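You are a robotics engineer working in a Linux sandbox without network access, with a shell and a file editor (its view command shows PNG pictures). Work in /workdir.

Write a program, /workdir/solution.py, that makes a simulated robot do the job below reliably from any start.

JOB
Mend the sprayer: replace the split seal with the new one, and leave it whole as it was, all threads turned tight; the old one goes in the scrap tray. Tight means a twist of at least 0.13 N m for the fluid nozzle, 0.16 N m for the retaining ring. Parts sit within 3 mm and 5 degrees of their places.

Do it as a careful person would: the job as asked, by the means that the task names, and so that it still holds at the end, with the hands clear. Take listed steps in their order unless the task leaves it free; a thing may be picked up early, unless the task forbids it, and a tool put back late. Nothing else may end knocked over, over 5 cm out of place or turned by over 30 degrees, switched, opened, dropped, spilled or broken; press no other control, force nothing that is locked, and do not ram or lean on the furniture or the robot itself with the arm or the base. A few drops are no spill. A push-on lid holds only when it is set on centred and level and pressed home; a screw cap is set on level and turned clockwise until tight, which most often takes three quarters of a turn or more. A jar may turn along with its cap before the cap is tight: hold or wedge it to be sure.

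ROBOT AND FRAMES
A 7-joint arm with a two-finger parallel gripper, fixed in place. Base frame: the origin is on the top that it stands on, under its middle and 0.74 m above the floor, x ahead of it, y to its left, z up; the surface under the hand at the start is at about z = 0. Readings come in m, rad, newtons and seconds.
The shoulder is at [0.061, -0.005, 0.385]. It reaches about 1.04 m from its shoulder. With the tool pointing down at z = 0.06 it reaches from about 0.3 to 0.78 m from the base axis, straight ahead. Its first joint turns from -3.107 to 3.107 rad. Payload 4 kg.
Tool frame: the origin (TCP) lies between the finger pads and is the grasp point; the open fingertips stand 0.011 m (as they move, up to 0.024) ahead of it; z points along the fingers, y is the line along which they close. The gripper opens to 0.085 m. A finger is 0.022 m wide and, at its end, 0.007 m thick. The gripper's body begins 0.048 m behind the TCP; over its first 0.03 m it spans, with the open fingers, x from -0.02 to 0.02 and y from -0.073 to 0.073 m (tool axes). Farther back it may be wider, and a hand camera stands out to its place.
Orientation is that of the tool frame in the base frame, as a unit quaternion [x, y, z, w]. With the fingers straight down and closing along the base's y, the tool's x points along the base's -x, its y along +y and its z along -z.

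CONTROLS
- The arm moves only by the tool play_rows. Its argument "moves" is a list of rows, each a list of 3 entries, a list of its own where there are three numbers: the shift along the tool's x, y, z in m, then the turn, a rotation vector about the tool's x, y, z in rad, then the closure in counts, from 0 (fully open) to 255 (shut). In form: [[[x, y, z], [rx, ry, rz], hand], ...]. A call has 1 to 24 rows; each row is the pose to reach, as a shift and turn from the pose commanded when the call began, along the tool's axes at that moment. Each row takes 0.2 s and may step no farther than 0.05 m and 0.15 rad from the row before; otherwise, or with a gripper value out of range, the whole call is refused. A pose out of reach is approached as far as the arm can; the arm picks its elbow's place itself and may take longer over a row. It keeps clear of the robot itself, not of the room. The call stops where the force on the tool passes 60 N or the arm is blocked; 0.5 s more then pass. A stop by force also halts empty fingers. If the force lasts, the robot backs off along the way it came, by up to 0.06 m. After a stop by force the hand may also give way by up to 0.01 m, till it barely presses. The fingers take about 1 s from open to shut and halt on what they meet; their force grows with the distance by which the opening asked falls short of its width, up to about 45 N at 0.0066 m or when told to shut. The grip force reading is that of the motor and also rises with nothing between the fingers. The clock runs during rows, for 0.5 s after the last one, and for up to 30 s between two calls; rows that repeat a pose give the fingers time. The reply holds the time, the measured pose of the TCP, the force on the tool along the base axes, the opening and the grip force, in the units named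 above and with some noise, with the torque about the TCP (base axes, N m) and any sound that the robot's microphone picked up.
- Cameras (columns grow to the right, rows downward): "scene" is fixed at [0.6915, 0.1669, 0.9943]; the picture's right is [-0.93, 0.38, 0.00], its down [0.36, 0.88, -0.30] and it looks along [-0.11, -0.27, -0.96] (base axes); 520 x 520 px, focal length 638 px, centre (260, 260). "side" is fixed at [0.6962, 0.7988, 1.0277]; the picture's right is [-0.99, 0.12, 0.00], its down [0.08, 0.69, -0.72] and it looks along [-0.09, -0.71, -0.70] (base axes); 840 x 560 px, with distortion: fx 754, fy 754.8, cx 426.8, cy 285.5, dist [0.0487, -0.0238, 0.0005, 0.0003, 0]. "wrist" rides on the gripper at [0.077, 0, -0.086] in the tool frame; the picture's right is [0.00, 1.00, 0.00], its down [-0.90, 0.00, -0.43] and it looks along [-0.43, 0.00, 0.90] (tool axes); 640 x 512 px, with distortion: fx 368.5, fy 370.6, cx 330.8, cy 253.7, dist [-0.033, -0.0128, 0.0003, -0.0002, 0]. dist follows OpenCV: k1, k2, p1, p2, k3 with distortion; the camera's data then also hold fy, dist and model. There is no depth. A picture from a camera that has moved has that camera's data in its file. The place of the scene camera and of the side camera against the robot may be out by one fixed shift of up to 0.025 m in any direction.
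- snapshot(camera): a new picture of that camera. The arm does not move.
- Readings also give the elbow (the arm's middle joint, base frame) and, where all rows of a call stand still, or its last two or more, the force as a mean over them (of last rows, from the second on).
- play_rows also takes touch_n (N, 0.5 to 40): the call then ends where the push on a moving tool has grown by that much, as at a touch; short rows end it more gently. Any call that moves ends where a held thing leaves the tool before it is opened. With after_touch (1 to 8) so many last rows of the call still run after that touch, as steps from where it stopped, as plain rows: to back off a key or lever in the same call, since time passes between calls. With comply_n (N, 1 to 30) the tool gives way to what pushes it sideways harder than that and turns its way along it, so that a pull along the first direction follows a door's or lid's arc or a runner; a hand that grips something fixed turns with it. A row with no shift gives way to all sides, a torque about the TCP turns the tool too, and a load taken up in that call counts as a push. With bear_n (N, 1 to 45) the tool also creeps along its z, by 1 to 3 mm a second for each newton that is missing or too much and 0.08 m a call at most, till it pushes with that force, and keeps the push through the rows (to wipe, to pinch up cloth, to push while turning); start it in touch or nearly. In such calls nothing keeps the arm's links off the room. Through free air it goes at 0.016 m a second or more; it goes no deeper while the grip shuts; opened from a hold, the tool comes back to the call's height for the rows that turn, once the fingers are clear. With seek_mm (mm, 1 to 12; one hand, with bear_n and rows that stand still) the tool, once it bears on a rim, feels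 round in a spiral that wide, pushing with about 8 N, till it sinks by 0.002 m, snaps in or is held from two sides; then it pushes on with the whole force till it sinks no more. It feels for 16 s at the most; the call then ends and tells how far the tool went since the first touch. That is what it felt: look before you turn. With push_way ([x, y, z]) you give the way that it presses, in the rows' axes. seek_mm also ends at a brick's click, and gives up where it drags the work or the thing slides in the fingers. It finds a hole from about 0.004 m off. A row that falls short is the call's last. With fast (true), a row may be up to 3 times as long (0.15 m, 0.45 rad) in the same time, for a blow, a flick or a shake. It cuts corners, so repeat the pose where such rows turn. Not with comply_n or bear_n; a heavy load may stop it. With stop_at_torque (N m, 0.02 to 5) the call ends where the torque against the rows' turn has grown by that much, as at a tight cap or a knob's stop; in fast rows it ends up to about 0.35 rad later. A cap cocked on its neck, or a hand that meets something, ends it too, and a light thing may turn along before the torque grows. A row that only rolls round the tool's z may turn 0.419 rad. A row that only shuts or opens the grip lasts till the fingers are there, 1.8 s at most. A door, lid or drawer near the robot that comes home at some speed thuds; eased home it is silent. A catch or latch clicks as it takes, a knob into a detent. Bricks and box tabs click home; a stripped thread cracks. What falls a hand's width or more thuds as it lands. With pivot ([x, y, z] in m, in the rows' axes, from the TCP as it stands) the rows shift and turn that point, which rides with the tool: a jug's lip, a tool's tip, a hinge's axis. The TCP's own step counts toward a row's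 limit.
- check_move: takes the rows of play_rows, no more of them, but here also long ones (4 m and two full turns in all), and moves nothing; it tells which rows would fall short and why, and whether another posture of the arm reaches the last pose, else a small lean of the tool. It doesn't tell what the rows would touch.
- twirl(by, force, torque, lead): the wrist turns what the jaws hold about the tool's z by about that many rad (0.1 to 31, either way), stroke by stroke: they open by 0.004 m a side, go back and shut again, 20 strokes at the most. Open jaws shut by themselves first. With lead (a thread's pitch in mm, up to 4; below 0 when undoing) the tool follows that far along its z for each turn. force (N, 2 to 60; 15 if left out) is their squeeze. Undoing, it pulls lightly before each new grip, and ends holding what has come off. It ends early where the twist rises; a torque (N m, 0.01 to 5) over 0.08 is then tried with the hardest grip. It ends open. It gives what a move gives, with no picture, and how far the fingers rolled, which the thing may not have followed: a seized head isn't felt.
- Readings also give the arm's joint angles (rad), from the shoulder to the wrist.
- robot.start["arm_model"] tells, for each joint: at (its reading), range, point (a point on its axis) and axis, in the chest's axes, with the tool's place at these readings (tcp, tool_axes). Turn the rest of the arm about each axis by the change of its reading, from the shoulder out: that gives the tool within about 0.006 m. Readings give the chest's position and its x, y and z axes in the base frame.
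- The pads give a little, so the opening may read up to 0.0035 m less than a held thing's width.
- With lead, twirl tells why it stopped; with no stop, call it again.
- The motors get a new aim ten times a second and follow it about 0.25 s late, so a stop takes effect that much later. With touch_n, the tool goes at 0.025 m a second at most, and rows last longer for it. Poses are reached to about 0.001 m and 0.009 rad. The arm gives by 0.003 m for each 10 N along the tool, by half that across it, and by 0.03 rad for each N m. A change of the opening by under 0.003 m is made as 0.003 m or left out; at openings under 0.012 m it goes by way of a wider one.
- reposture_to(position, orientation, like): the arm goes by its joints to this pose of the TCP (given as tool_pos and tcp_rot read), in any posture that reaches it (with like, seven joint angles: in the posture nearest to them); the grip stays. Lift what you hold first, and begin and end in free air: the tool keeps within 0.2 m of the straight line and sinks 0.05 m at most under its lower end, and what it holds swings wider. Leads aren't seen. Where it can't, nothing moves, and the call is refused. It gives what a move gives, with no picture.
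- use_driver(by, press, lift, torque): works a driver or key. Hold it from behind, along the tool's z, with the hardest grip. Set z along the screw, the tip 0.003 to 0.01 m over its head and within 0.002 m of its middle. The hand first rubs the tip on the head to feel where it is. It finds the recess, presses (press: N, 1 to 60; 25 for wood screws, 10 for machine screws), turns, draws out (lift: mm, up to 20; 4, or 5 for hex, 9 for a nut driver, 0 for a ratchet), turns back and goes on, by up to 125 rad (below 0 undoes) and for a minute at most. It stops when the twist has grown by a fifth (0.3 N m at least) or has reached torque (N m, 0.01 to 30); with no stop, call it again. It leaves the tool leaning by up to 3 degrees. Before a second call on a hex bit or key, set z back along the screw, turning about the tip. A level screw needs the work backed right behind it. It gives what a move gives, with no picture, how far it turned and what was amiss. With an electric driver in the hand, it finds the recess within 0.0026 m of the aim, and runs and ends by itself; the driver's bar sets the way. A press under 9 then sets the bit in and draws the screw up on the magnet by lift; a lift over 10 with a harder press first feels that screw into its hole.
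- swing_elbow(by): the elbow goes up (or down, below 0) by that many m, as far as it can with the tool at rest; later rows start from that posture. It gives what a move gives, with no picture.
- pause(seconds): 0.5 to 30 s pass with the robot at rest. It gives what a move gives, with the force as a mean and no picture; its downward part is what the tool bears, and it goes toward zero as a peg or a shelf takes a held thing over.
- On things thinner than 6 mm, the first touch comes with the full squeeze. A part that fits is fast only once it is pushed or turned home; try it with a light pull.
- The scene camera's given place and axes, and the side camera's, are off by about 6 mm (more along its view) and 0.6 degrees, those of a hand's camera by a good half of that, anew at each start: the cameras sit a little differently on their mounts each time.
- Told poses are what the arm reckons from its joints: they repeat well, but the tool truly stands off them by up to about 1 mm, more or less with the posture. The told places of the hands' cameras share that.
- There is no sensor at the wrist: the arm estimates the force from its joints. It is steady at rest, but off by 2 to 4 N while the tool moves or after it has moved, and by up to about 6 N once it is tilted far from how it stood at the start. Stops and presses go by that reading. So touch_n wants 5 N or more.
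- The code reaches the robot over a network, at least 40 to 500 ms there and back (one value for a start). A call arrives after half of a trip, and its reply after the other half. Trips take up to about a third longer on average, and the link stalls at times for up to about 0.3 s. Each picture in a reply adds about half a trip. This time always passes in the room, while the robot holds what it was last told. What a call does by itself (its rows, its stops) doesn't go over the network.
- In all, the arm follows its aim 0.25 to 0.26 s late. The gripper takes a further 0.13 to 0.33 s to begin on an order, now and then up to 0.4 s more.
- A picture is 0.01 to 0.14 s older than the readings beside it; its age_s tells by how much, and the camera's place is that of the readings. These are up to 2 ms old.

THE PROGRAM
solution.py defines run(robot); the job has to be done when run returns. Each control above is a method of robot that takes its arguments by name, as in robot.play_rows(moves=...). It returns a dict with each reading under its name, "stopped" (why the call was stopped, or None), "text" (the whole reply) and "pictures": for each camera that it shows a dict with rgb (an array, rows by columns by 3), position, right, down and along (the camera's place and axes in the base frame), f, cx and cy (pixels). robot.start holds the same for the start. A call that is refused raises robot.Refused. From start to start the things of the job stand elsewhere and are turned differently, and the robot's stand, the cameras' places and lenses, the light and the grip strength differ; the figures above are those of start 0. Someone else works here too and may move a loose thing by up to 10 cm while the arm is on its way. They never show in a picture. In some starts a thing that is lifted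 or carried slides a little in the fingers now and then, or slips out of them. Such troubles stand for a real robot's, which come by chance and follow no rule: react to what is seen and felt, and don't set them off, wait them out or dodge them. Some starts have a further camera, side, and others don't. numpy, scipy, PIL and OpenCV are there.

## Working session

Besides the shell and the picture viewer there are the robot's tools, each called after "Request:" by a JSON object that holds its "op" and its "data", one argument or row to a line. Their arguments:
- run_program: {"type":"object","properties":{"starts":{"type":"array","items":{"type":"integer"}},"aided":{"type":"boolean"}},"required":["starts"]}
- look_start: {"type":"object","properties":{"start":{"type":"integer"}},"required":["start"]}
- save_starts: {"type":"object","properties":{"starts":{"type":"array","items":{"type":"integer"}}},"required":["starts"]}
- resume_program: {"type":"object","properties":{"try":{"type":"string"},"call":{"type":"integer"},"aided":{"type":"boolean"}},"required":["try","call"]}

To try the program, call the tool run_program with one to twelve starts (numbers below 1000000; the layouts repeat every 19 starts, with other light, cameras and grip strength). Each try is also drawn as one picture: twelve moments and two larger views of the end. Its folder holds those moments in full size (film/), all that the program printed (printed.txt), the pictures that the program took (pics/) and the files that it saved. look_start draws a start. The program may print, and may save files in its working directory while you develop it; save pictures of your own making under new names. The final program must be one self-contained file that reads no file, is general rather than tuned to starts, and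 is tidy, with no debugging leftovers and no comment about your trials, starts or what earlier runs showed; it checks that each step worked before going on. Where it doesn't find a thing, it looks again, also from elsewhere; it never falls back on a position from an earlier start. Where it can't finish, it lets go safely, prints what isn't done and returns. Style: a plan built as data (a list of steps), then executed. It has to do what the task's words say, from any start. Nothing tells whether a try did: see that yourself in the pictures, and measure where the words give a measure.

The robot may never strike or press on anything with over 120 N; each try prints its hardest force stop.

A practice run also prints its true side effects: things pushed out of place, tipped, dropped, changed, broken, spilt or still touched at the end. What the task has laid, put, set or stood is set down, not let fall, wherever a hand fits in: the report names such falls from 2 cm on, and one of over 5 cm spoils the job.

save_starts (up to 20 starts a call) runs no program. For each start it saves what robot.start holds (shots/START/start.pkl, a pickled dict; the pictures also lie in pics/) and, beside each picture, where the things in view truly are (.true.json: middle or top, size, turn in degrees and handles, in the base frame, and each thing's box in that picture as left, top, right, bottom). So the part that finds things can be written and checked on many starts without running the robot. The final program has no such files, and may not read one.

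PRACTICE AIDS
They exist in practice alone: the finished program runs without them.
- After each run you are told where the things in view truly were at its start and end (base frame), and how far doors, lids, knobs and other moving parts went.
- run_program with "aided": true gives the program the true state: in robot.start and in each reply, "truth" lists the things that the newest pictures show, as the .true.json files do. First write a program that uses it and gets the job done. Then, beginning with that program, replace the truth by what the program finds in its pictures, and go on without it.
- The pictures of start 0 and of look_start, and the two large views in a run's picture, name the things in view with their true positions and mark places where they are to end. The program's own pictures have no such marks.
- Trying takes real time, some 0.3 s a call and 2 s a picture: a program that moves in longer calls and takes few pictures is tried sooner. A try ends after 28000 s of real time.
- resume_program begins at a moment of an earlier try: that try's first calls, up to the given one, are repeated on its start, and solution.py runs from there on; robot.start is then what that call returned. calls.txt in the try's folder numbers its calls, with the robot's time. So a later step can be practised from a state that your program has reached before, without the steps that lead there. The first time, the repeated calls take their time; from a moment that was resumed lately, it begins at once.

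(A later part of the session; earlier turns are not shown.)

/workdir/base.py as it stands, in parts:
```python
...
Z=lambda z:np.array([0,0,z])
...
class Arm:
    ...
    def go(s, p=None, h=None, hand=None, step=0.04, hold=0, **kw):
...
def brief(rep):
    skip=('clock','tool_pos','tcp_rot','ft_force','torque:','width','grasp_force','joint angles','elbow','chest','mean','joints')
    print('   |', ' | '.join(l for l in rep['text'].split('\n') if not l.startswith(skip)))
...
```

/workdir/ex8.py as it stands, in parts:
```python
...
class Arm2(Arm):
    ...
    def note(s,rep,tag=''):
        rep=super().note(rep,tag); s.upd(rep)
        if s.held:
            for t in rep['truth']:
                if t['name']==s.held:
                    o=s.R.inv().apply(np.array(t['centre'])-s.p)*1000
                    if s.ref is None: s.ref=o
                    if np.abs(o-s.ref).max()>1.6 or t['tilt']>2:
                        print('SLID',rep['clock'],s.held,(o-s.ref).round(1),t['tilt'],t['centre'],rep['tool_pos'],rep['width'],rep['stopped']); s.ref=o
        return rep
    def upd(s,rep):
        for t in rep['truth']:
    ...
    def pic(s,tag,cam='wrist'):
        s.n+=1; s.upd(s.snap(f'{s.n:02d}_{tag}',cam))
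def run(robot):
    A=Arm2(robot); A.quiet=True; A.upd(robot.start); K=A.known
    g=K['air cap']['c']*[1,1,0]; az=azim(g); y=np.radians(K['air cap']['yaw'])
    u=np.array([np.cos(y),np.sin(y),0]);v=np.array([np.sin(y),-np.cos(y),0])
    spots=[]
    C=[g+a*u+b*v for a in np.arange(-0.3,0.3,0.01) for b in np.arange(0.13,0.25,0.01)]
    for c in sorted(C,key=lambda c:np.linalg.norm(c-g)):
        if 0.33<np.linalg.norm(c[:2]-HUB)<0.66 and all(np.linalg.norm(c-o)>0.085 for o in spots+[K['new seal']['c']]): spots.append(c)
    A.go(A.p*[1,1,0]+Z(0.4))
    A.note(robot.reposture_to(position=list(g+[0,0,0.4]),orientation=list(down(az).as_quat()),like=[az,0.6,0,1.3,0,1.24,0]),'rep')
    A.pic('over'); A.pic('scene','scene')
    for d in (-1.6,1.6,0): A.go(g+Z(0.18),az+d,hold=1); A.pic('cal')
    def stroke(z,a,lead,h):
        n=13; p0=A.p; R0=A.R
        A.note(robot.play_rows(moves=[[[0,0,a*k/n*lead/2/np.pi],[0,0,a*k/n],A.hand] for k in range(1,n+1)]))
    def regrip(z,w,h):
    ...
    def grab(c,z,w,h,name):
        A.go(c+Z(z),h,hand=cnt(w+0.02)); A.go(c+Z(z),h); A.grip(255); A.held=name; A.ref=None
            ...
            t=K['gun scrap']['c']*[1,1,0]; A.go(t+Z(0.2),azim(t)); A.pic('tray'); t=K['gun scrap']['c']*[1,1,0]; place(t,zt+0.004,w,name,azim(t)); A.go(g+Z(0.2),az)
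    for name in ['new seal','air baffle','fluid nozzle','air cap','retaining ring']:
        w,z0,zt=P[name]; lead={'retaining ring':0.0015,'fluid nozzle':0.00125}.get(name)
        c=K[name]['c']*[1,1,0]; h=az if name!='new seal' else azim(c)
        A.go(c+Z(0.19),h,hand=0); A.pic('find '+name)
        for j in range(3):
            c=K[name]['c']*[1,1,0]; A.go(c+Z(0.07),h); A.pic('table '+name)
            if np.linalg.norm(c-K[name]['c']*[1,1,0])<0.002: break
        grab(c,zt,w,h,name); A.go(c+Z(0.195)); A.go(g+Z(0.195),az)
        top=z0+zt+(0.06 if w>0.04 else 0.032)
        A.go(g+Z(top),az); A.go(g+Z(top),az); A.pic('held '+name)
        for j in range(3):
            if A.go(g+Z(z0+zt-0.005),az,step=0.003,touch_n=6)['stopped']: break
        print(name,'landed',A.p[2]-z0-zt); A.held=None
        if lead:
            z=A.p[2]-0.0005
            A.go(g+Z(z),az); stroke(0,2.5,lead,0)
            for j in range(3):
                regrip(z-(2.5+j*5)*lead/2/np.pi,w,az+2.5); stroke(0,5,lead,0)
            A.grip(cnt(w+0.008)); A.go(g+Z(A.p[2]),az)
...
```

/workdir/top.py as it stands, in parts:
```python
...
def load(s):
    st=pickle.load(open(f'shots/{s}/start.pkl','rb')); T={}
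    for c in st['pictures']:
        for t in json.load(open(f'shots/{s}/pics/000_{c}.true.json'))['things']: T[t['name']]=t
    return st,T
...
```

Request:
{"op": "run_program", "data": {
  "starts": [1,4,6,9,10,17],
  "aided": true
}}

```text
start 1: the program ran to its end; ended at 516 s after 272 calls; force stops 0; side effects: none; picture: runs/013_start1/film.png
truly, at the start (base frame, m): new seal middle [0.296, 0.276, 0.004], turned -133.0 degrees; air cap middle [0.442, -0.124, 0.13], turned -45.0 degrees; retaining ring middle [0.442, -0.124, 0.107], turned -45.0 degrees; gun scrap top [0.715, -0.27, 0.004], turned -70.0 degrees; gun leaflet middle [0.743, 0.057, 0.133], turned -58.0 degrees
truly, at the end (base frame, m): new seal middle [0.442, -0.124, 0.102], turned 160.0 degrees; air cap middle [0.441, -0.124, 0.13], turned -45.0 degrees; fluid nozzle middle [0.442, -0.124, 0.126], turned -135.0 degrees; retaining ring middle [0.442, -0.124, 0.107], turned -120.0 degrees; split seal middle [0.714, -0.27, 0.008], turned -49.0 degrees; gun scrap top [0.715, -0.27, 0.004], turned -70.0 degrees; gun leaflet middle [0.743, 0.057, 0.133], turned -58.0 degrees; scrap tray middle [0.715, -0.27, 0.013], turned -70.0 degrees
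-0.005 -0.005] F [-0.5, 0.4, 1.4] Tz -0.01 w 0.0319 g 44.6 j [-0.288, 0.031] stopped in row 10: the force on the tool changed by as much as was asked; the commanded po
go 250.9 [0.7152, -0.2704, 0.0297] h-0.388 [-0.    0.01] F [0.3, 0.1, 1.6] Tz -0.07 w 0.0308 g 44.8 j [-0.283, -0.073] stopped in row 10: the force on the tool changed by as much as was asked; the commanded po
go 279.5 [0.4421, -0.1244, 0.1242] h-0.311 [-0.001  0.004] F [-1.2, 0.8, 1.2] Tz -0.02 w 0.0308 g 44.4 j [-0.279, -0.344] stopped in row 13: the force on the tool changed by as much as was asked; the commanded po
new seal landed 0.0007000000000000027
go 303.4 [0.4414, -0.1239, 0.1326] h-0.309 [-0.004  0.003] F [-0.2, 0.8, 1.8] Tz -0.01 w 0.0312 g 44.4 j [-0.281, -0.325] stopped in row 13: the force on the tool changed by as much as was asked; the commanded po
air baffle landed 0.0003999999999999941
go 327.2 [0.4425, -0.1243, 0.1456] h-0.317 [-0.002  0.002] F [0.4, 0.3, 1.8] Tz 0.18 w 0.0187 g 44.8 j [-0.284, -0.307] stopped in row 12: the force on the tool changed by as much as was asked; the commanded po
fluid nozzle landed 0.004600000000000003
 393.0 [0.4413, -0.1237, 0.1406] h-1.071 [-0.002  0.001] F [0.7, -0.4, 0.4] Tz -0.06 w 0.0288 g 0.2 j [0.456, -0.262] the twist at the wrist rose to the torque asked for
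   | fingers rolled: 1.623 | strokes: 3 | stopped: the twist at the wrist rose to the torque asked for
   T air cap [0.415, -0.28, 0.016] [0.033, 0.033, 0.031] -45.0 0 [0.0, 0.031]
   T fluid nozzle [0.442, -0.124, 0.126] [0.019, 0.019, 0.022] -135.0 0 [0.115, 0.136]
go 418.4 [0.4416, -0.1239, 0.1427] h-0.313 [-0.002  0.002] F [1.3, 1.5, 1.2] Tz 0.07 w 0.0279 g 44.9 j [0.255, 0.286] stopped in row 13: the force on the tool changed by as much as was asked; the commanded po
air cap landed 0.00019999999999998838
go 443.1 [0.4423, -0.1237, 0.1285] h-0.311 [0. 0.] F [0.2, 0.8, 1.6] Tz 0.13 w 0.0444 g 43.4 j [0.23, 0.293] stopped in row 21: the force on the tool changed by as much as was asked; the commanded po
retaining ring landed 0.006000000000000005
 509.1 [0.4414, -0.1233, 0.1242] h-1.712 [ 0.003 -0.   ] F [0.2, 0.8, 0.9] Tz 0.11 w 0.0656 g 0.0 j [0.55, -0.749] the twist at the wrist rose to the torque asked for
   | fingers rolled: 1.222 | strokes: 3 | stopped: the twist at the wrist rose to the torque asked for
   T air cap [0.441, -0.124, 0.13] [0.033, 0.033, 0.031] -45.0 0 [0.115, 0.146]
   T retaining ring [0.442, -0.124, 0.107] [0.045, 0.045, 0.033] -120.0 0 [0.09, 0.123]

start 4: the program ran to its end; ended at 519 s after 272 calls; force stops 0; side effects: none; picture: runs/013_start4/film.png
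truly, at the start (base frame, m): new seal middle [0.717, 0.05, 0.004], turned -92.0 degrees; air cap middle [0.583, 0.018, 0.13], turned 135.0 degrees; retaining ring middle [0.583, 0.018, 0.107], turned 135.0 degrees; gun scrap top [0.259, 0.212, 0.004], turned 146.0 degrees; scrap tray middle [0.259, 0.212, 0.013], turned 146.0 degrees
truly, at the end (base frame, m): new seal middle [0.583, 0.017, 0.102], turned -94.0 degrees; air cap middle [0.583, 0.017, 0.13], turned 136.0 degrees; fluid nozzle middle [0.583, 0.018, 0.126], turned 40.0 degrees; retaining ring middle [0.583, 0.018, 0.107], turned 60.0 degrees; split seal middle [0.259, 0.212, 0.008], turned -180.0 degrees; gun scrap top [0.259, 0.212, 0.004], turned 146.0 degrees; gun leaflet middle [0.489, -0.274, 0.133], turned 132.0 degrees; scrap tray middle [0.259, 0.212, 0.013], turned 146.0 degrees
h0.030 [ 0.    -0.002] F [0.7, 0.1, 0.5] Tz -0.14 w 0.0314 g 50.9 j [-0.347, -0.859] stopped in row 10: the force on the tool changed by as much as was asked; the commanded po
go 252.5 [0.2589, 0.2119, 0.0295] h0.815 [-0.004  0.   ] F [-2.3, 1.1, -1.1] Tz -0.08 w 0.03 g 50.5 j [0.187, -0.977] stopped in row 8: the force on the tool changed by as much as was asked; the commanded pos
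go 280.9 [0.5831, 0.0179, 0.1226] h0.034 [-0.006  0.002] F [1.0, 0.8, -0.1] Tz -0.03 w 0.0307 g 50.6 j [-0.396, -0.335] stopped in row 13: the force on the tool changed by as much as was asked; the commanded po
new seal landed -0.0009000000000000015
go 303.6 [0.5831, 0.0179, 0.1317] h0.034 [ 0.    -0.004] F [-0.6, 0.6, 0.1] Tz -0.21 w 0.0307 g 50.6 j [-0.391, -0.333] stopped in row 13: the force on the tool changed by as much as was asked; the commanded po
air baffle landed -0.00049999999999999
go 327.7 [0.5833, 0.0183, 0.1454] h0.036 [0.002 0.   ] F [-1.0, -0.4, 0.6] Tz -0.32 w 0.0188 g 50.6 j [-0.4, -0.321] stopped in row 12: the force on the tool changed by as much as was asked; the commanded po
fluid nozzle landed 0.004399999999999998
 393.9 [0.5835, 0.0181, 0.1406] h-0.641 [-0.003  0.003] F [0.4, 0.0, -0.4] Tz -0.21 w 0.0284 g 0.0 j [0.518, -0.26] the twist at the wrist rose to the torque asked for
   | fingers rolled: 1.623 | strokes: 3 | stopped: the twist at the wrist rose to the torque asked for
   T air cap [0.598, 0.186, 0.016] [0.033, 0.033, 0.031] 136.0 0 [0.0, 0.031]
   T fluid nozzle [0.583, 0.018, 0.126] [0.019, 0.019, 0.022] 40.0 0 [0.115, 0.136]
go 418.2 [0.5838, 0.0176, 0.1427] h0.034 [0.004 0.002] F [-1.1, -0.5, -1.6] Tz -0.21 w 0.0271 g 50.7 j [0.347, 0.286] stopped in row 13: the force on the tool changed by as much as was asked; the commanded po
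air cap landed 0.00019999999999998838
go 441.9 [0.5835, 0.0182, 0.1281] h0.034 [ 0.    -0.002] F [0.3, 2.2, 1.0] Tz -0.13 w 0.0439 g 49.8 j [0.323, 0.274] stopped in row 20: the force on the tool changed by as much as was asked; the commanded po
retaining ring landed 0.005599999999999994
 511.0 [0.5837, 0.0181, 0.1228] h-1.371 [-0.001  0.006] F [-2.8, -0.2, 0.5] Tz 0.0 w 0.0663 g 0.0 j [0.747, -0.799] the twist at the wrist rose to the torque asked for
   | fingers rolled: 1.222 | strokes: 3 | stopped: the twist at the wrist rose to the torque asked for
   T air cap [0.583, 0.017, 0.13] [0.033, 0.033, 0.031] 136.0 0 [0.115, 0.146]
   T retaining ring [0.583, 0.018, 0.107] [0.045, 0.045, 0.033] 60.0 0 [0.09, 0.123]

start 6: the program ran to its end; ended at 576 s after 272 calls; force stops 0; side effects: none; picture: runs/013_start6/film.png
truly, at the start (base frame, m): new seal middle [0.196, -0.275, 0.004], turned -64.0 degrees; air cap middle [0.477, 0.018, 0.13], turned 45.0 degrees; retaining ring middle [0.477, 0.018, 0.107], turned 45.0 degrees; gun scrap top [0.658, 0.355, 0.004], turned 77.0 degrees
truly, at the end (base frame, m): new seal middle [0.477, 0.017, 0.102], turned 3.0 degrees; air cap middle [0.477, 0.018, 0.13], turned 47.0 degrees; fluid nozzle middle [0.477, 0.018, 0.126], turned -47.0 degrees; retaining ring middle [0.477, 0.018, 0.107], turned -31.0 degrees; split seal middle [0.658, 0.355, 0.008], turned 73.0 degrees; gun scrap top [0.658, 0.355, 0.004], turned 77.0 degrees; gun leaflet middle [0.274, 0.299, 0.133], turned 50.0 degrees; scrap tray middle [0.658, 0.355, 0.013], turned 77.0 degrees
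0263] h0.042 [ 0.    -0.002] F [0.0, -0.2, 0.6] Tz -0.11 w 0.0313 g 39.9 j [-0.295, 0.016] stopped in row 9: the force on the tool changed by as much as was asked; the commanded pos
go 280.3 [0.6577, 0.3555, 0.0298] h0.534 [-0.    -0.006] F [-0.9, 0.8, 1.2] Tz -0.04 w 0.0301 g 39.7 j [-0.38, -0.15] stopped in row 10: the force on the tool changed by as much as was asked; the commanded po
go 314.8 [0.4774, 0.0177, 0.1235] h0.044 [-0.002  0.002] F [0.7, 0.1, 1.8] Tz -0.1 w 0.0307 g 40.0 j [-0.286, -0.34] stopped in row 13: the force on the tool changed by as much as was asked; the commanded po
new seal landed -3.469446951953614e-18
go 343.7 [0.4775, 0.018, 0.132] h0.044 [0.002 0.   ] F [-1.7, -0.3, 1.4] Tz 0.11 w 0.0313 g 40.0 j [-0.288, -0.328] stopped in row 13: the force on the tool changed by as much as was asked; the commanded po
air baffle landed -0.00019999999999999532
go 370.7 [0.477, 0.0178, 0.146] h0.046 [-0.002 -0.   ] F [-0.8, 0.1, 1.1] Tz -0.2 w 0.0189 g 39.7 j [-0.288, -0.297] stopped in row 12: the force on the tool changed by as much as was asked; the commanded po
fluid nozzle landed 0.004999999999999987
 440.0 [0.4774, 0.0177, 0.1415] h-0.622 [-0.004  0.001] F [-1.3, 0.4, -0.5] Tz -0.18 w 0.0288 g 0.0 j [0.475, -0.178] the twist at the wrist rose to the torque asked for
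   | fingers rolled: 1.623 | strokes: 3 | stopped: the twist at the wrist rose to the torque asked for
   T air cap [0.505, -0.138, 0.016] [0.033, 0.033, 0.031] 46.0 0 [0.0, 0.031]
   T fluid nozzle [0.477, 0.018, 0.126] [0.019, 0.019, 0.022] -47.0 0 [0.115, 0.136]
go 467.8 [0.4769, 0.0179, 0.1426] h0.044 [-0.002  0.002] F [-2.3, -0.5, 1.3] Tz -0.04 w 0.0273 g 39.7 j [0.302, 0.328] stopped in row 13: the force on the tool changed by as much as was asked; the commanded po
air cap landed 9.99999999999994e-05
go 496.5 [0.4775, 0.0179, 0.1277] h0.046 [0.004 0.   ] F [0.2, 0.6, 1.8] Tz -0.28 w 0.0443 g 39.0 j [0.274, 0.33] stopped in row 20: the force on the tool changed by as much as was asked; the commanded po
retaining ring landed 0.00520000000000001
 567.5 [0.4772, 0.0181, 0.1229] h-1.377 [-0.001 -0.002] F [-0.6, -0.5, 1.0] Tz 0.03 w 0.0667 g 0.1 j [0.621, -0.74] the twist at the wrist rose to the torque asked for
   | fingers rolled: 1.222 | strokes: 3 | stopped: the twist at the wrist rose to the torque asked for
   T air cap [0.477, 0.018, 0.13] [0.033, 0.033, 0.031] 47.0 0 [0.115, 0.146]
   T retaining ring [0.477, 0.018, 0.107] [0.045, 0.045, 0.033] -31.0 0 [0.09, 0.123]

start 9: the program crashed; ended at 373 s after 235 calls; force stops 0; side effects: none; picture: runs/013_start9/film.png
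truly, at the start (base frame, m): new seal middle [0.642, 0.383, 0.004], turned 89.0 degrees; air cap middle [0.583, 0.265, 0.13], turned -135.0 degrees; fluid nozzle middle [0.583, 0.265, 0.126], turned -135.0 degrees; retaining ring middle [0.583, 0.265, 0.107], turned -135.0 degrees; gun scrap top [0.484, -0.057, 0.004], turned -152.0 degrees
truly, at the end (base frame, m): new seal middle [0.553, 0.339, 0.004], turned 93.0 degrees; air baffle middle [0.583, 0.266, 0.103], turned -142.0 degrees; air cap middle [0.583, 0.265, 0.127], turned -137.0 degrees; fluid nozzle middle [0.583, 0.265, 0.126], turned 83.0 degrees; retaining ring middle [0.491, 0.356, 0.017], turned 148.0 degrees; split seal middle [0.485, -0.057, 0.008], turned -170.0 degrees; gun scrap top [0.484, -0.057, 0.004], turned -152.0 degrees; scrap tray middle [0.484, -0.057, 0.013], turned -152.0 degrees; gun leaflet middle [0.806, -0.03, 0.133], turned -130.0 degrees
4, -0.733] stopped in row 10: the force on the tool changed by as much as was asked; the commanded po
go 223.8 [0.4835, -0.0571, 0.0296] h-0.128 [0.    0.006] F [-1.6, 0.5, -0.3] Tz 0.01 w 0.03 g 45.7 j [-0.218, -0.469] stopped in row 9: the force on the tool changed by as much as was asked; the commanded pos
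MOVED 234.5 new seal [0.642 0.383 0.004] [0.553 0.339 0.004] 0 93.0 [0.6413 0.3825 0.0251]
SLID 239.7 new seal [104.9 -67.4  -0.9] 0 [0.553, 0.339, 0.004] [0.5831, 0.2636, 0.1939] 0.0 None
SLID 240.6 new seal [  1.1  -0.3 -39.1] 0 [0.553, 0.339, 0.004] [0.5832, 0.2656, 0.1558] 0.0 None
go 243.3 [0.5837, 0.2653, 0.1441] h0.471 [ 0.    -0.002] F [0.0, -0.7, 0.5] Tz -0.03 w 0.0 g 36.7 j [-0.496, -0.325] stopped in row 7: the force on the tool changed by as much as was asked; the commanded pos
SLID 243.3 new seal [ -1.6  -0.5 -11.6] 0 [0.553, 0.339, 0.004] [0.5837, 0.2653, 0.1441] 0.0 stopped in row 7: the force on the tool changed by as much as was asked; the commanded pose now lies on the row's line, as far along as the tool got
new seal landed 0.020600000000000004
air baffle landed -0.00460000000000001
go 281.4 [0.5835, 0.2644, 0.1455] h0.468 [0.001 0.002] F [1.2, 0.4, -4.5] Tz -0.04 w 0.0188 g 46.3 j [-0.485, -0.316] stopped in row 11: the force on the tool changed by as much as was asked; the commanded po
fluid nozzle landed 0.004499999999999987
 347.6 [0.5837, 0.2644, 0.1407] h-0.978 [-0.006 -0.003] F [1.0, -0.3, -1.0] Tz -0.02 w 0.0288 g 0.1 j [0.557, -1.082] the twist at the wrist rose to the torque asked for
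   | fingers rolled: 2.199 | strokes: 3 | stopped: the twist at the wrist rose to the torque asked for
   T air cap [0.554, 0.422, 0.016] [0.033, 0.033, 0.031] -136.0 0 [0.0, 0.031]
   T fluid nozzle [0.583, 0.265, 0.126] [0.019, 0.019, 0.022] 83.0 0 [0.115, 0.136]
air cap landed -0.0034000000000000037
Traceback (most recent call last):
  File "solution.py", line 141, in run
    A.grip(cnt(w+0.02)); A.go(g+Z(0.17),hand=0); A.go(g+Z(0.17),az); A.pic('gun '+name); A.go(g+Z(0.195))
                         ~~~~^^^^^^^^^^^^^^^^^^
  File "solution.py", line 45, in go
    if not kw and np.linalg.norm(s.p-p)>0.006: raise RuntimeError('short')
                                               ^^^^^^^^^^^^^^^^^^^^^^^^^^^
RuntimeError: short

start 10: the program ran to its end; ended at 471 s after 272 calls; force stops 0; side effects: none; picture: runs/013_start10/film.png
truly, at the start (base frame, m): new seal middle [0.001, 0.358, 0.004], turned 124.0 degrees; air cap middle [0.4, 0.225, 0.13], turned 0.0 degrees; retaining ring middle [0.4, 0.225, 0.107], turned 0.0 degrees; gun scrap top [0.748, 0.209, 0.004], turned 15.0 degrees
truly, at the end (base frame, m): new seal middle [0.4, 0.225, 0.102], turned 57.0 degrees; air cap middle [0.4, 0.225, 0.13], turned -3.0 degrees; fluid nozzle middle [0.4, 0.225, 0.126], turned -110.0 degrees; retaining ring middle [0.4, 0.225, 0.107], turned -77.0 degrees; split seal middle [0.746, 0.21, 0.008], turned -16.0 degrees; gun scrap top [0.748, 0.209, 0.004], turned 15.0 degrees; scrap tray middle [0.748, 0.209, 0.013], turned 15.0 degrees; gun leaflet middle [0.509, 0.629, 0.133], turned 8.0 degrees
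[0.5802, 0.0947, 0.0266] h0.582 [-0.001  0.004] F [-0.5, 0.5, 1.4] Tz -0.01 w 0.032 g 53.9 j [-0.293, 0.056] stopped in row 9: the force on the tool changed by as much as was asked; the commanded pos
go 219.3 [0.7485, 0.2096, 0.0308] h0.301 [-0.     0.002] F [-0.4, 0.4, 0.0] Tz 0.24 w 0.0308 g 53.2 j [-0.262, -0.051] stopped in row 9: the force on the tool changed by as much as was asked; the commanded pos
go 243.2 [0.4006, 0.2252, 0.1243] h0.590 [-0.002  0.006] F [-1.2, 0.3, 1.3] Tz 0.14 w 0.0308 g 53.6 j [-0.298, -0.349] stopped in row 13: the force on the tool changed by as much as was asked; the commanded po
new seal landed 0.0007999999999999917
go 263.0 [0.4001, 0.2254, 0.1325] h0.590 [0.001 0.002] F [-0.5, 1.6, -0.1] Tz 0.05 w 0.032 g 54.2 j [-0.305, -0.349] stopped in row 13: the force on the tool changed by as much as was asked; the commanded po
air baffle landed 0.0003000000000000051
go 283.5 [0.3999, 0.2243, 0.1451] h0.580 [0.003 0.003] F [0.3, 1.1, -0.7] Tz 0.06 w 0.0189 g 53.0 j [-0.312, -0.339] stopped in row 12: the force on the tool changed by as much as was asked; the commanded po
fluid nozzle landed 0.004100000000000003
 354.7 [0.4003, 0.2257, 0.1402] h-1.687 [0. 0.] F [-0.8, -0.2, -2.5] Tz 0.01 w 0.0283 g 0.0 j [0.876, -1.431] the twist at the wrist rose to the torque asked for
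   | fingers rolled: 1.833 | strokes: 4 | stopped: the twist at the wrist rose to the torque asked for
   T air cap [0.49, 0.096, 0.016] [0.033, 0.033, 0.031] -1.0 0 [0.0, 0.031]
   T fluid nozzle [0.4, 0.225, 0.126] [0.019, 0.019, 0.022] -110.0 0 [0.115, 0.136]
go 379.2 [0.4006, 0.2247, 0.1476] h0.587 [-0.001  0.002] F [0.0, 1.1, 1.1] Tz 0.08 w 0.0276 g 53.5 j [0.288, 0.312] stopped in row 11: the force on the tool changed by as much as was asked; the commanded po
air cap landed 0.005100000000000004
go 401.9 [0.3996, 0.2245, 0.1285] h0.580 [0.004 0.001] F [-0.1, -0.6, 0.5] Tz 0.21 w 0.0449 g 52.3 j [0.257, 0.312] stopped in row 20: the force on the tool changed by as much as was asked; the commanded po
retaining ring landed 0.006000000000000005
 465.8 [0.4, 0.2258, 0.1229] h-0.807 [-0.003  0.003] F [0.7, 0.2, -2.3] Tz 0.0 w 0.0651 g 0.0 j [0.606, -0.696] the twist at the wrist rose to the torque asked for
   | fingers rolled: 1.222 | strokes: 3 | stopped: the twist at the wrist rose to the torque asked for
   T air cap [0.4, 0.225, 0.13] [0.033, 0.033, 0.031] -3.0 0 [0.115, 0.146]
   T retaining ring [0.4, 0.225, 0.107] [0.045, 0.045, 0.033] -77.0 0 [0.09, 0.123]

start 17: the program ran to its end; ended at 515 s after 272 calls; force stops 0; side effects: none; picture: runs/013_start17/film.png
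truly, at the start (base frame, m): new seal middle [0.607, -0.283, 0.004], turned -48.0 degrees; air cap middle [0.5, -0.225, 0.13], turned -180.0 degrees; retaining ring middle [0.5, -0.225, 0.107], turned 180.0 degrees; gun scrap top [0.212, -0.398, 0.004], turned -163.0 degrees; scrap tray middle [0.212, -0.398, 0.013], turned -163.0 degrees
truly, at the end (base frame, m): new seal middle [0.501, -0.225, 0.102], turned -39.0 degrees; air cap middle [0.5, -0.225, 0.13], turned 180.0 degrees; fluid nozzle middle [0.5, -0.225, 0.126], turned 90.0 degrees; retaining ring middle [0.5, -0.225, 0.107], turned 99.0 degrees; split seal middle [0.211, -0.398, 0.008], turned 137.0 degrees; gun scrap top [0.212, -0.398, 0.004], turned -163.0 degrees; scrap tray middle [0.212, -0.398, 0.013], turned -163.0 degrees; gun leaflet middle [0.558, -0.606, 0.133], turned 172.0 degrees
67] h-0.471 [-0.002 -0.001] F [1.0, 0.8, 0.2] Tz 0.09 w 0.0308 g 39.2 j [-0.232, -0.834] stopped in row 8: the force on the tool changed by as much as was asked; the commanded pos
go 249.2 [0.211, -0.3988, 0.0292] h-1.208 [-0.003 -0.001] F [-0.1, 2.4, 1.5] Tz -0.05 w 0.0308 g 38.5 j [-0.099, -0.253] stopped in row 9: the force on the tool changed by as much as was asked; the commanded pos
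go 273.8 [0.5004, -0.2252, 0.1233] h-0.472 [-0.001 -0.004] F [0.2, 0.5, 0.9] Tz 0.14 w 0.0304 g 38.9 j [-0.328, -0.316] stopped in row 13: the force on the tool changed by as much as was asked; the commanded po
new seal landed -0.00019999999999999532
go 299.4 [0.5006, -0.2252, 0.1318] h-0.474 [-0.001 -0.004] F [-0.1, 1.4, 0.4] Tz 0.0 w 0.0308 g 39.3 j [-0.321, -0.302] stopped in row 13: the force on the tool changed by as much as was asked; the commanded po
air baffle landed -0.00040000000000000105
go 323.8 [0.5001, -0.225, 0.1459] h-0.474 [-0.003  0.003] F [-0.9, 1.0, 0.9] Tz 0.08 w 0.0188 g 39.1 j [-0.34, -0.29] stopped in row 12: the force on the tool changed by as much as was asked; the commanded po
fluid nozzle landed 0.004899999999999998
 390.5 [0.5002, -0.2247, 0.1412] h-1.367 [-0.005 -0.003] F [-0.2, 0.8, -0.4] Tz -0.11 w 0.0288 g 0.1 j [0.564, -0.424] the twist at the wrist rose to the torque asked for
   | fingers rolled: 1.693 | strokes: 3 | stopped: the twist at the wrist rose to the torque asked for
   T air cap [0.59, -0.096, 0.016] [0.033, 0.033, 0.031] 179.0 0 [0.0, 0.031]
   T fluid nozzle [0.5, -0.225, 0.126] [0.019, 0.019, 0.022] 90.0 0 [0.115, 0.136]
go 414.8 [0.5003, -0.2247, 0.1431] h-0.466 [ 0.006 -0.001] F [-0.1, 1.6, 0.2] Tz 0.06 w 0.028 g 39.1 j [0.325, 0.297] stopped in row 13: the force on the tool changed by as much as was asked; the commanded po
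air cap landed 0.0005999999999999998
go 439.8 [0.4999, -0.2247, 0.128] h-0.474 [0.001 0.004] F [0.6, 1.9, 0.6] Tz 0.1 w 0.0444 g 37.8 j [0.298, 0.284] stopped in row 21: the force on the tool changed by as much as was asked; the commanded po
retaining ring landed 0.005500000000000005
 507.2 [0.5004, -0.2248, 0.122] h-1.915 [0. 0.] F [-0.4, 1.4, 0.8] Tz 0.07 w 0.0664 g 0.0 j [0.768, -0.778] the twist at the wrist rose to the torque asked for
   | fingers rolled: 1.257 | strokes: 3 | stopped: the twist at the wrist rose to the torque asked for
   T air cap [0.5, -0.225, 0.13] [0.033, 0.033, 0.031] 180.0 0 [0.115, 0.146]
   T retaining ring [0.5, -0.225, 0.107] [0.045, 0.045, 0.033] 99.0 0 [0.09, 0.123]
```

```bash
cd /workdir; python3 - <<'E'
s=open('ex8.py').read()
s=s.replace("def run(robot):\n","def run(robot):\n    import sys\n    sys.stdout=open('log.txt','w',buffering=1)\n    try: run2(robot)\n    except RuntimeError as e: print('FAIL',e)\n    sys.stdout=sys.__stdout__\ndef run2(robot):\n")
s=s.replace("s.ref=o\n        return rep","s.ref=o\n                        if rep['width']<0.01:\n                            brief(rep); n=s.held; s.held=None; s.r.pause(seconds=2); s.pic('lost','scene'); s.pic('lost','side'); s.pic('lost'); print('LOST',s.known[n]); raise RuntimeError('lost')\n                        s.pic('slid '+s.held)\n        return rep")
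s=s.replace("rep['stopped']); s.ref=o\n                        if","rep['stopped']); s.ref=o\n                        if")
s=s.replace("        grab(c,zt,w,h,name); A.go(c+Z(0.195))","        grab(c,zt,w,h,name)\n        if A.last['width']<0.01:\n            A.held=None; A.go(c+Z(0.15),hand=0); A.pic('find '+name); c=K[name]['c']*[1,1,0]; A.go(c+Z(0.15)); grab(c,zt,w,h,name)\n        A.go(c+Z(0.195))")
open('ex8.py','w').write(s)
E
sed -n 1,22p ex8.py | cut -c1-200; cat base.py ex8.py > solution.py; python3 -m py_compile solution.py
```

```text
P={'retaining ring':(0.045,0.0895,0.033),'air cap':(0.028,0.115,0.0275),'fluid nozzle':(0.019,0.115,0.026),'air baffle':(0.032,0.1062,0.026),'split seal':(0.031,0.098,0.0255),'new seal':(0.031,0.098,0
class Arm2(Arm):
    held=None; known={}
    def note(s,rep,tag=''):
        rep=super().note(rep,tag); s.upd(rep)
        if s.held:
            for t in rep['truth']:
                if t['name']==s.held:
                    o=s.R.inv().apply(np.array(t['centre'])-s.p)*1000
                    if s.ref is None: s.ref=o
                    if np.abs(o-s.ref).max()>1.6 or t['tilt']>2:
                        print('SLID',rep['clock'],s.held,(o-s.ref).round(1),t['tilt'],t['centre'],rep['tool_pos'],rep['width'],rep['stopped']); s.ref=o
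                        if rep['width']<0.01:
                            brief(rep); n=s.held; s.held=None; s.r.pause(seconds=2); s.pic('lost','scene'); s.pic('lost','side'); s.pic('lost'); print('LOST',s.known[n]); raise RuntimeError('lost')
                        s.pic('slid '+s.held)
        return rep
    def upd(s,rep):
        for t in rep['truth']:
            c=np.array(t.get('centre',t.get('top')))
            k=s.known.get(t['name'])
            if k is not None and t['name']!=s.held and np.linalg.norm(k['c']-c)>0.01: print('MOVED',s.last['clock'],t['name'],k['c'],c,t.get('tilt'),t['yaw'],s.p)
            s.known[t['name']]=dict(t,c=c)
```

Request:
{"op": "run_program", "data": {
  "starts": [19,20,21,22,23,25,28,29,30,36,37,38],
  "aided": true
}}

```text
start 19: the program ran to its end; ended at 485 s after 276 calls; force stops 0; side effects: none; picture: runs/014_start19/film.png
truly, at the start (base frame, m): new seal middle [0.656, -0.217, 0.004], turned -150.0 degrees; air cap middle [0.619, -0.088, 0.13], turned 135.0 degrees; retaining ring middle [0.619, -0.088, 0.107], turned 135.0 degrees; gun scrap top [0.391, 0.065, 0.004], turned 144.0 degrees; gun leaflet middle [0.428, -0.281, 0.133], turned 123.0 degrees
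truly, at the end (base frame, m): new seal middle [0.619, -0.088, 0.102], turned -145.0 degrees; air cap middle [0.619, -0.088, 0.13], turned 131.0 degrees; fluid nozzle middle [0.619, -0.088, 0.126], turned 38.0 degrees; retaining ring middle [0.619, -0.088, 0.107], turned 57.0 degrees; split seal middle [0.391, 0.065, 0.008], turned 154.0 degrees; gun scrap top [0.391, 0.065, 0.004], turned 144.0 degrees; gun leaflet middle [0.428, -0.281, 0.133], turned 123.0 degrees; scrap tray middle [0.391, 0.065, 0.013], turned 144.0 degrees

start 20: the program ran to its end; ended at 559 s after 272 calls; force stops 0; side effects: none; picture: runs/014_start20/film.png
truly, at the start (base frame, m): new seal middle [0.296, 0.276, 0.004], turned -133.0 degrees; air cap middle [0.442, -0.124, 0.13], turned -45.0 degrees; retaining ring middle [0.442, -0.124, 0.107], turned -45.0 degrees; gun scrap top [0.715, -0.27, 0.004], turned -70.0 degrees
truly, at the end (base frame, m): new seal middle [0.442, -0.124, 0.102], turned 160.0 degrees; air cap middle [0.442, -0.124, 0.13], turned -44.0 degrees; fluid nozzle middle [0.442, -0.124, 0.126], turned -134.0 degrees; retaining ring middle [0.442, -0.124, 0.107], turned -117.0 degrees; split seal middle [0.715, -0.27, 0.008], turned -49.0 degrees; gun scrap top [0.715, -0.27, 0.004], turned -70.0 degrees; gun leaflet middle [0.743, 0.057, 0.133], turned -58.0 degrees; scrap tray middle [0.715, -0.27, 0.013], turned -70.0 degrees

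start 21: the program ran to its end; ended at 467 s after 272 calls; force stops 0; side effects: none; picture: runs/014_start21/film.png
truly, at the start (base frame, m): new seal middle [0.674, 0.383, 0.004], turned -94.0 degrees; air cap middle [0.583, 0.265, 0.13], turned -135.0 degrees; retaining ring middle [0.583, 0.265, 0.107], turned -135.0 degrees; gun scrap top [0.392, -0.058, 0.004], turned -149.0 degrees
truly, at the end (base frame, m): new seal middle [0.583, 0.265, 0.102], turned -100.0 degrees; air cap middle [0.583, 0.265, 0.13], turned -136.0 degrees; fluid nozzle middle [0.583, 0.265, 0.126], turned 133.0 degrees; retaining ring middle [0.583, 0.265, 0.107], turned 152.0 degrees; split seal middle [0.393, -0.058, 0.008], turned -173.0 degrees; gun scrap top [0.392, -0.058, 0.004], turned -149.0 degrees; gun leaflet middle [0.813, 0.117, 0.133], turned -139.0 degrees; scrap tray middle [0.392, -0.058, 0.013], turned -149.0 degrees

start 22: the program ran to its end; ended at 474 s after 272 calls; force stops 0; side effects: none; picture: runs/014_start22/film.png
truly, at the start (base frame, m): new seal middle [0.656, -0.167, 0.004], turned -12.0 degrees; air cap middle [0.654, -0.053, 0.13], turned 135.0 degrees; retaining ring middle [0.654, -0.053, 0.107], turned 135.0 degrees; gun scrap top [0.417, 0.216, 0.004], turned 175.0 degrees; gun leaflet middle [0.453, -0.349, 0.133], turned 130.0 degrees; scrap tray middle [0.417, 0.216, 0.013], turned 175.0 degrees
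truly, at the end (base frame, m): new seal middle [0.654, -0.053, 0.102], turned -2.0 degrees; air cap middle [0.654, -0.053, 0.13], turned 134.0 degrees; fluid nozzle middle [0.654, -0.053, 0.126], turned 7.0 degrees; retaining ring middle [0.654, -0.053, 0.107], turned 59.0 degrees; split seal middle [0.417, 0.216, 0.008], turned 162.0 degrees; gun scrap top [0.417, 0.216, 0.004], turned 175.0 degrees; gun leaflet middle [0.453, -0.349, 0.133], turned 130.0 degrees; scrap tray middle [0.417, 0.216, 0.013], turned 175.0 degrees

start 23: the program ran to its end; ended at 514 s after 272 calls; force stops 0; side effects: none; picture: runs/014_start23/film.png
truly, at the start (base frame, m): new seal middle [0.717, 0.05, 0.004], turned -92.0 degrees; air cap middle [0.583, 0.018, 0.13], turned 135.0 degrees; retaining ring middle [0.583, 0.018, 0.107], turned 135.0 degrees; gun scrap top [0.258, 0.212, 0.004], turned 146.0 degrees; gun leaflet middle [0.489, -0.274, 0.133], turned 132.0 degrees
truly, at the end (base frame, m): new seal middle [0.583, 0.018, 0.102], turned -106.0 degrees; air cap middle [0.583, 0.018, 0.13], turned 136.0 degrees; fluid nozzle middle [0.583, 0.018, 0.126], turned 23.0 degrees; retaining ring middle [0.583, 0.018, 0.107], turned 64.0 degrees; split seal middle [0.259, 0.212, 0.008], turned -179.0 degrees; gun scrap top [0.258, 0.212, 0.004], turned 146.0 degrees; gun leaflet middle [0.489, -0.274, 0.133], turned 132.0 degrees; scrap tray middle [0.258, 0.212, 0.013], turned 146.0 degrees

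start 25: the program ran to its end; ended at 499 s after 272 calls; force stops 0; side effects: none; picture: runs/014_start25/film.png
truly, at the start (base frame, m): new seal middle [0.196, -0.275, 0.004], turned -64.0 degrees; air cap middle [0.477, 0.018, 0.13], turned 45.0 degrees; fluid nozzle middle [0.477, 0.018, 0.126], turned 45.0 degrees; retaining ring middle [0.477, 0.018, 0.107], turned 45.0 degrees; gun scrap top [0.658, 0.355, 0.004], turned 77.0 degrees
truly, at the end (base frame, m): new seal middle [0.477, 0.018, 0.102], turned 2.0 degrees; air cap middle [0.477, 0.018, 0.13], turned 46.0 degrees; fluid nozzle middle [0.477, 0.018, 0.126], turned -46.0 degrees; retaining ring middle [0.477, 0.018, 0.107], turned -30.0 degrees; split seal middle [0.658, 0.356, 0.008], turned 74.0 degrees; gun scrap top [0.658, 0.355, 0.004], turned 77.0 degrees; gun leaflet middle [0.274, 0.299, 0.133], turned 50.0 degrees; scrap tray middle [0.658, 0.355, 0.013], turned 77.0 degrees

start 28: the program ran to its end; ended at 487 s after 272 calls; force stops 0; side effects: none; picture: runs/014_start28/film.png
truly, at the start (base frame, m): new seal middle [0.642, 0.383, 0.004], turned 89.0 degrees; air cap middle [0.583, 0.265, 0.13], turned -135.0 degrees; retaining ring middle [0.583, 0.265, 0.107], turned -135.0 degrees; gun scrap top [0.484, -0.057, 0.004], turned -152.0 degrees; scrap tray middle [0.484, -0.057, 0.013], turned -152.0 degrees; gun leaflet middle [0.806, -0.03, 0.133], turned -130.0 degrees
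truly, at the end (base frame, m): new seal middle [0.583, 0.265, 0.102], turned 82.0 degrees; air cap middle [0.583, 0.265, 0.13], turned -138.0 degrees; fluid nozzle middle [0.583, 0.265, 0.126], turned 132.0 degrees; retaining ring middle [0.583, 0.265, 0.107], turned 152.0 degrees; gun scrap top [0.484, -0.057, 0.004], turned -152.0 degrees; gun leaflet middle [0.806, -0.03, 0.133], turned -130.0 degrees; scrap tray middle [0.484, -0.057, 0.013], turned -152.0 degrees

start 29: the program ran to its end; ended at 490 s after 274 calls; force stops 0; side effects: none; picture: runs/014_start29/film.png
truly, at the start (base frame, m): new seal middle [0.001, 0.358, 0.004], turned 124.0 degrees; air cap middle [0.4, 0.225, 0.13], turned 0.0 degrees; retaining ring middle [0.4, 0.225, 0.107], turned 0.0 degrees; gun scrap top [0.748, 0.21, 0.004], turned 15.0 degrees; gun leaflet middle [0.508, 0.629, 0.133], turned 8.0 degrees
truly, at the end (base frame, m): new seal middle [0.4, 0.225, 0.102], turned 48.0 degrees; air cap middle [0.4, 0.225, 0.13], turned -8.0 degrees; fluid nozzle middle [0.4, 0.225, 0.126], turned -86.0 degrees; retaining ring middle [0.4, 0.225, 0.107], turned -77.0 degrees; split seal middle [0.747, 0.21, 0.008], turned -17.0 degrees; gun scrap top [0.748, 0.21, 0.004], turned 15.0 degrees; scrap tray middle [0.748, 0.21, 0.013], turned 15.0 degrees; gun leaflet middle [0.508, 0.629, 0.133], turned 8.0 degrees

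start 30: the program ran to its end; ended at 460 s after 274 calls; force stops 0; side effects: none; picture: runs/014_start30/film.png
truly, at the start (base frame, m): new seal middle [0.051, -0.441, 0.004], turned -59.0 degrees; air cap middle [0.35, -0.325, 0.13], turned 0.0 degrees; retaining ring middle [0.35, -0.325, 0.107], turned 0.0 degrees; gun scrap top [0.664, -0.18, 0.004], turned 4.0 degrees
truly, at the end (base frame, m): new seal middle [0.35, -0.325, 0.102], turned -16.0 degrees; air cap middle [0.35, -0.325, 0.13], turned 0.0 degrees; fluid nozzle middle [0.35, -0.325, 0.126], turned -94.0 degrees; retaining ring middle [0.35, -0.325, 0.107], turned -76.0 degrees; split seal middle [0.663, -0.181, 0.008], turned 31.0 degrees; gun scrap top [0.664, -0.18, 0.004], turned 4.0 degrees; gun leaflet middle [0.467, 0.028, 0.133], turned 8.0 degrees; scrap tray middle [0.664, -0.18, 0.013], turned 4.0 degrees

start 36: the program ran to its end; ended at 111 s after 59 calls; force stops 0; side effects: none; picture: runs/014_start36/film.png
truly, at the start (base frame, m): new seal middle [0.607, -0.283, 0.004], turned -48.0 degrees; air cap middle [0.5, -0.225, 0.13], turned -180.0 degrees; fluid nozzle middle [0.5, -0.225, 0.126], turned -180.0 degrees; retaining ring middle [0.5, -0.225, 0.107], turned 180.0 degrees; gun scrap top [0.212, -0.398, 0.004], turned -163.0 degrees; gun leaflet middle [0.558, -0.606, 0.133], turned 172.0 degrees; scrap tray middle [0.212, -0.398, 0.013], turned -163.0 degrees
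truly, at the end (base frame, m): new seal middle [0.607, -0.283, 0.004], turned -48.0 degrees; air baffle middle [0.5, -0.225, 0.11], turned 180.0 degrees; air cap middle [0.5, -0.225, 0.13], turned 175.0 degrees; fluid nozzle middle [0.5, -0.225, 0.126], turned -180.0 degrees; retaining ring middle [0.5, -0.095, 0.017], turned 103.0 degrees; split seal middle [0.5, -0.225, 0.102], turned 180.0 degrees; gun scrap top [0.212, -0.398, 0.004], turned -163.0 degrees; scrap tray middle [0.212, -0.398, 0.013], turned -163.0 degrees; gun leaflet middle [0.558, -0.606, 0.133], turned 172.0 degrees

start 37: the program ran to its end; ended at 499 s after 275 calls; force stops 0; side effects: none; picture: runs/014_start37/film.png
truly, at the start (base frame, m): new seal middle [0.706, 0.008, 0.004], turned 3.0 degrees; air cap middle [0.548, 0.053, 0.13], turned 135.0 degrees; fluid nozzle middle [0.548, 0.053, 0.126], turned 135.0 degrees; retaining ring middle [0.548, 0.053, 0.107], turned 135.0 degrees; gun scrap top [0.185, 0.292, 0.004], turned 140.0 degrees; gun leaflet middle [0.388, -0.206, 0.133], turned 153.0 degrees
truly, at the end (base frame, m): new seal middle [0.548, 0.053, 0.102], turned 20.0 degrees; air cap middle [0.548, 0.053, 0.13], turned 140.0 degrees; fluid nozzle middle [0.548, 0.053, 0.126], turned 43.0 degrees; retaining ring middle [0.548, 0.053, 0.107], turned 65.0 degrees; split seal middle [0.184, 0.292, 0.008], turned -164.0 degrees; gun scrap top [0.185, 0.292, 0.004], turned 140.0 degrees; gun leaflet middle [0.388, -0.206, 0.133], turned 153.0 degrees

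start 38: the program ran to its end; ended at 477 s after 272 calls; force stops 0; side effects: none; picture: runs/014_start38/film.png
truly, at the start (base frame, m): new seal middle [0.656, -0.217, 0.004], turned -150.0 degrees; air cap middle [0.619, -0.088, 0.13], turned 135.0 degrees; retaining ring middle [0.619, -0.088, 0.107], turned 135.0 degrees; gun scrap top [0.391, 0.065, 0.004], turned 144.0 degrees; gun leaflet middle [0.428, -0.281, 0.133], turned 123.0 degrees
truly, at the end (base frame, m): new seal middle [0.619, -0.088, 0.102], turned -142.0 degrees; air cap middle [0.619, -0.088, 0.13], turned 128.0 degrees; fluid nozzle middle [0.619, -0.088, 0.126], turned 48.0 degrees; retaining ring middle [0.619, -0.088, 0.107], turned 58.0 degrees; split seal middle [0.391, 0.065, 0.008], turned 154.0 degrees; gun scrap top [0.391, 0.065, 0.004], turned 144.0 degrees; gun leaflet middle [0.428, -0.281, 0.133], turned 123.0 degrees; scrap tray middle [0.391, 0.065, 0.013], turned 144.0 degrees
```

```bash
cd /workdir; grep -E 'SLID|MOVED|LOST|FAIL' runs/014*/log.txt | cut -c6-260
```

```text
014_start19/log.txt:SLID 177.8 fluid nozzle [ 0.3 -0.1  5.6] 5 [0.619, -0.089, 0.174] [0.6188, -0.0885, 0.1946] 0.0189 None
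014_start19/log.txt:SLID 179.8 fluid nozzle [1.  0.1 0.4] 5 [0.586, 0.131, 0.175] [0.5847, 0.1316, 0.196] 0.0189 None
014_start19/log.txt:SLID 181.4 fluid nozzle [-0.5  0.2 -0.6] 5 [0.584, 0.131, 0.017] [0.5834, 0.1317, 0.0374] 0.0189 None
014_start19/log.txt:SLID 183.0 fluid nozzle [ 0.2 -0.8 -0.3] 5 [0.584, 0.13, 0.012] [0.5831, 0.1299, 0.0321] 0.0189 stopped in row 5: the force on the tool changed by as much as was asked; the commanded pose now lies on the row's line, as far along as the
014_start19/log.txt:MOVED 245.9 new seal [ 0.619 -0.088  0.123] [ 0.619 -0.088  0.102] 0 -144.0 [ 0.6186 -0.088   0.1442]
014_start19/log.txt:MOVED 266.8 air baffle [ 0.619 -0.088  0.124] [ 0.618 -0.089  0.111] 0 129.0 [ 0.6185 -0.0878  0.1453]
014_start22/log.txt:MOVED 250.8 new seal [ 0.655 -0.053  0.123] [ 0.654 -0.053  0.102] 0 -2.0 [ 0.6548 -0.053   0.1445]
014_start23/log.txt:MOVED 276.1 new seal [0.584 0.018 0.123] [0.583 0.018 0.102] 0 -106.0 [0.5833 0.0181 0.1441]
014_start29/log.txt:SLID 87.2 retaining ring [-0.5  1.6 -0.2] 0 [0.399, 0.094, 0.179] [0.3995, 0.0949, 0.195] 0.0448 None
014_start29/log.txt:SLID 190.5 fluid nozzle [-0.9  2.5 -0.5] 0 [0.43, 0.013, 0.011] [0.4304, 0.0152, 0.0257] 0.0389 None
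014_start30/log.txt:MOVED 253.7 air baffle [ 0.32  -0.535  0.005] [ 0.276 -0.564  0.005] 0 0.0 [ 0.3199 -0.5344  0.0697]
014_start36/log.txt:SLID 107.4 air cap [-0.8  0.4 47. ] 0 [0.5, -0.225, 0.13] [0.5004, -0.2246, 0.1895] 0.0 stopped in row 3: the held thing left the tool; the commanded pose is now the measured one
014_start36/log.txt:LOST {'name': 'air cap', 'centre': [0.5, -0.225, 0.13], 'size': [0.033, 0.033, 0.031], 'yaw': 175.0, 'tilt': 0, 'foot_top_z': [0.115, 0.146], 'c': array([ 0.5  , -0.225,  0.13 ])}
014_start36/log.txt:FAIL lost
014_start37/log.txt:SLID 89.1 retaining ring [-2.1  0.2  0.9] 1 [0.547, 0.053, 0.178] [0.5486, 0.053, 0.1945] 0.0445 None
014_start37/log.txt:SLID 186.7 fluid nozzle [-1.6 -0.   0.4] 0 [0.547, 0.053, 0.18] [0.5482, 0.0531, 0.1952] 0.0187 None
014_start37/log.txt:SLID 218.6 air baffle [-0.3  1.8 -0.5] 0 [0.511, 0.271, 0.005] [0.5115, 0.2724, 0.0265] 0.0525 None
```

```bash
cd /workdir; grep -h landed runs/014*/log.txt | awk '{printf "%s %.1f; ", $2, $NF*1000} /ring/{print ""}'; python3 - <<'E'
import glob,pickle
for d in sorted(glob.glob('runs/01[34]_*')):
    o=[];l=None
    for f in sorted(glob.glob(d+'/*.pkl')):
        rep,last=pickle.load(open(f,'rb'))
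        t=[t for t in rep['truth'] if t['name']=='air cap']
        if t and t[0]['yaw']!=l: l=t[0]['yaw']; o.append(f"{f.split('/')[-1][:-4]}:{l:.0f}")
    print(d[5:],o)
E
grep -B1 -E 'seal landed|baffle landed' runs/014_start19/log.txt runs/014_start22/log.txt | cut -c1-140
```

```text
seal 20.7; baffle 13.2; nozzle 4.2; cap 0.1; ring 5.6; 
seal 0.5; baffle -0.3; nozzle 5.1; cap 0.5; ring 5.8; 
seal -0.1; baffle 0.7; nozzle 5.1; cap 0.6; ring 5.4; 
seal 21.1; baffle 0.7; nozzle 5.0; cap 0.4; ring 5.0; 
seal 20.5; baffle 0.0; nozzle 6.1; cap 0.2; ring 5.0; 
seal -0.1; baffle 0.5; nozzle 4.5; cap 0.4; ring 4.9; 
seal -0.4; baffle -0.7; nozzle 4.6; cap 0.5; ring 6.1; 
seal 0.2; baffle -0.1; nozzle 4.9; cap -0.0; ring 5.4; 
seal 0.4; baffle -1.2; nozzle 4.4; cap 0.4; ring 5.3; 
seal -0.8; baffle 0.2; nozzle 3.9; cap 1.4; ring 7.3; 
seal -0.4; baffle 0.6; nozzle 4.7; cap 0.3; ring 6.2; 
013_start1 ['01_over:-45', '06_held retaining ring:-46', '12_table air cap:-45']
013_start10 ['01_over:0', '10_held air cap:-1', '41_gun air cap:-3']
013_start17 ['01_over:-180', '06_held retaining ring:180', '11_carry air cap:179', '41_gun air cap:180']
013_start4 ['01_over:135', '10_held air cap:136']
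013_start6 ['01_over:45', '11_carry air cap:46', '41_gun air cap:47']
013_start9 ['01_over:-135', '10_held air cap:-136', '40_held air cap:-137']
014_start19 ['01_over:135', '10_held air cap:134', '11_carry air cap:135', '44_held air cap:132', '45_gun air cap:131']
014_start20 ['01_over:-45', '45_gun retaining ring:-44']
014_start21 ['01_over:-135', '10_held air cap:-136']
014_start22 ['01_over:135', '40_held air cap:134', '41_gun air cap:133', '45_gun retaining ring:134']
014_start23 ['01_over:135', '40_held air cap:136']
014_start25 ['01_over:45', '11_carry air cap:46', '12_table air cap:45', '40_held air cap:46']
014_start28 ['01_over:-135', '12_table air cap:-136', '40_held air cap:-137', '45_gun retaining ring:-138']
014_start29 ['01_over:0', '13_table air cap:-7', '43_gun air cap:-8']
014_start30 ['01_over:0']
014_start36 ['01_over:-180', '06_held retaining ring:180', '10_lost:175']
014_start37 ['01_over:135', '11_held air cap:139', '12_carry air cap:140', '13_table air cap:139', '43_held air cap:141', '44_gun air cap:140']
014_start38 ['01_over:135', '40_held air cap:128']
runs/014_start19/log.txt-go 244.6 [0.6186, -0.088, 0.1442] h-0.156 [ 0.002 -0.004] F [-2.2, 1.7, 2.4] Tz 0.15 w 0.0304 g 50.8 j [-0.353, -0.
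runs/014_start19/log.txt:new seal landed 0.020699999999999993
--
runs/014_start19/log.txt-go 265.4 [0.6185, -0.0878, 0.1454] h-0.156 [ 0.002 -0.   ] F [-0.1, 1.8, 1.5] Tz -0.02 w 0.0313 g 50.9 j [-0.353, -
runs/014_start19/log.txt:air baffle landed 0.0132
--
runs/014_start22/log.txt-go 249.4 [0.6548, -0.053, 0.1446] h-0.094 [-0.002  0.006] F [-0.5, -1.0, 0.8] Tz -0.13 w 0.0308 g 49.1 j [-0.386, -
runs/014_start22/log.txt:new seal landed 0.021100000000000004
--
runs/014_start22/log.txt-go 270.2 [0.654, -0.0529, 0.1329] h-0.090 [-0.    -0.002] F [0.0, -1.3, 1.3] Tz 0.09 w 0.0317 g 48.3 j [-0.368, -0.
runs/014_start22/log.txt:air baffle landed 0.0006999999999999888
```

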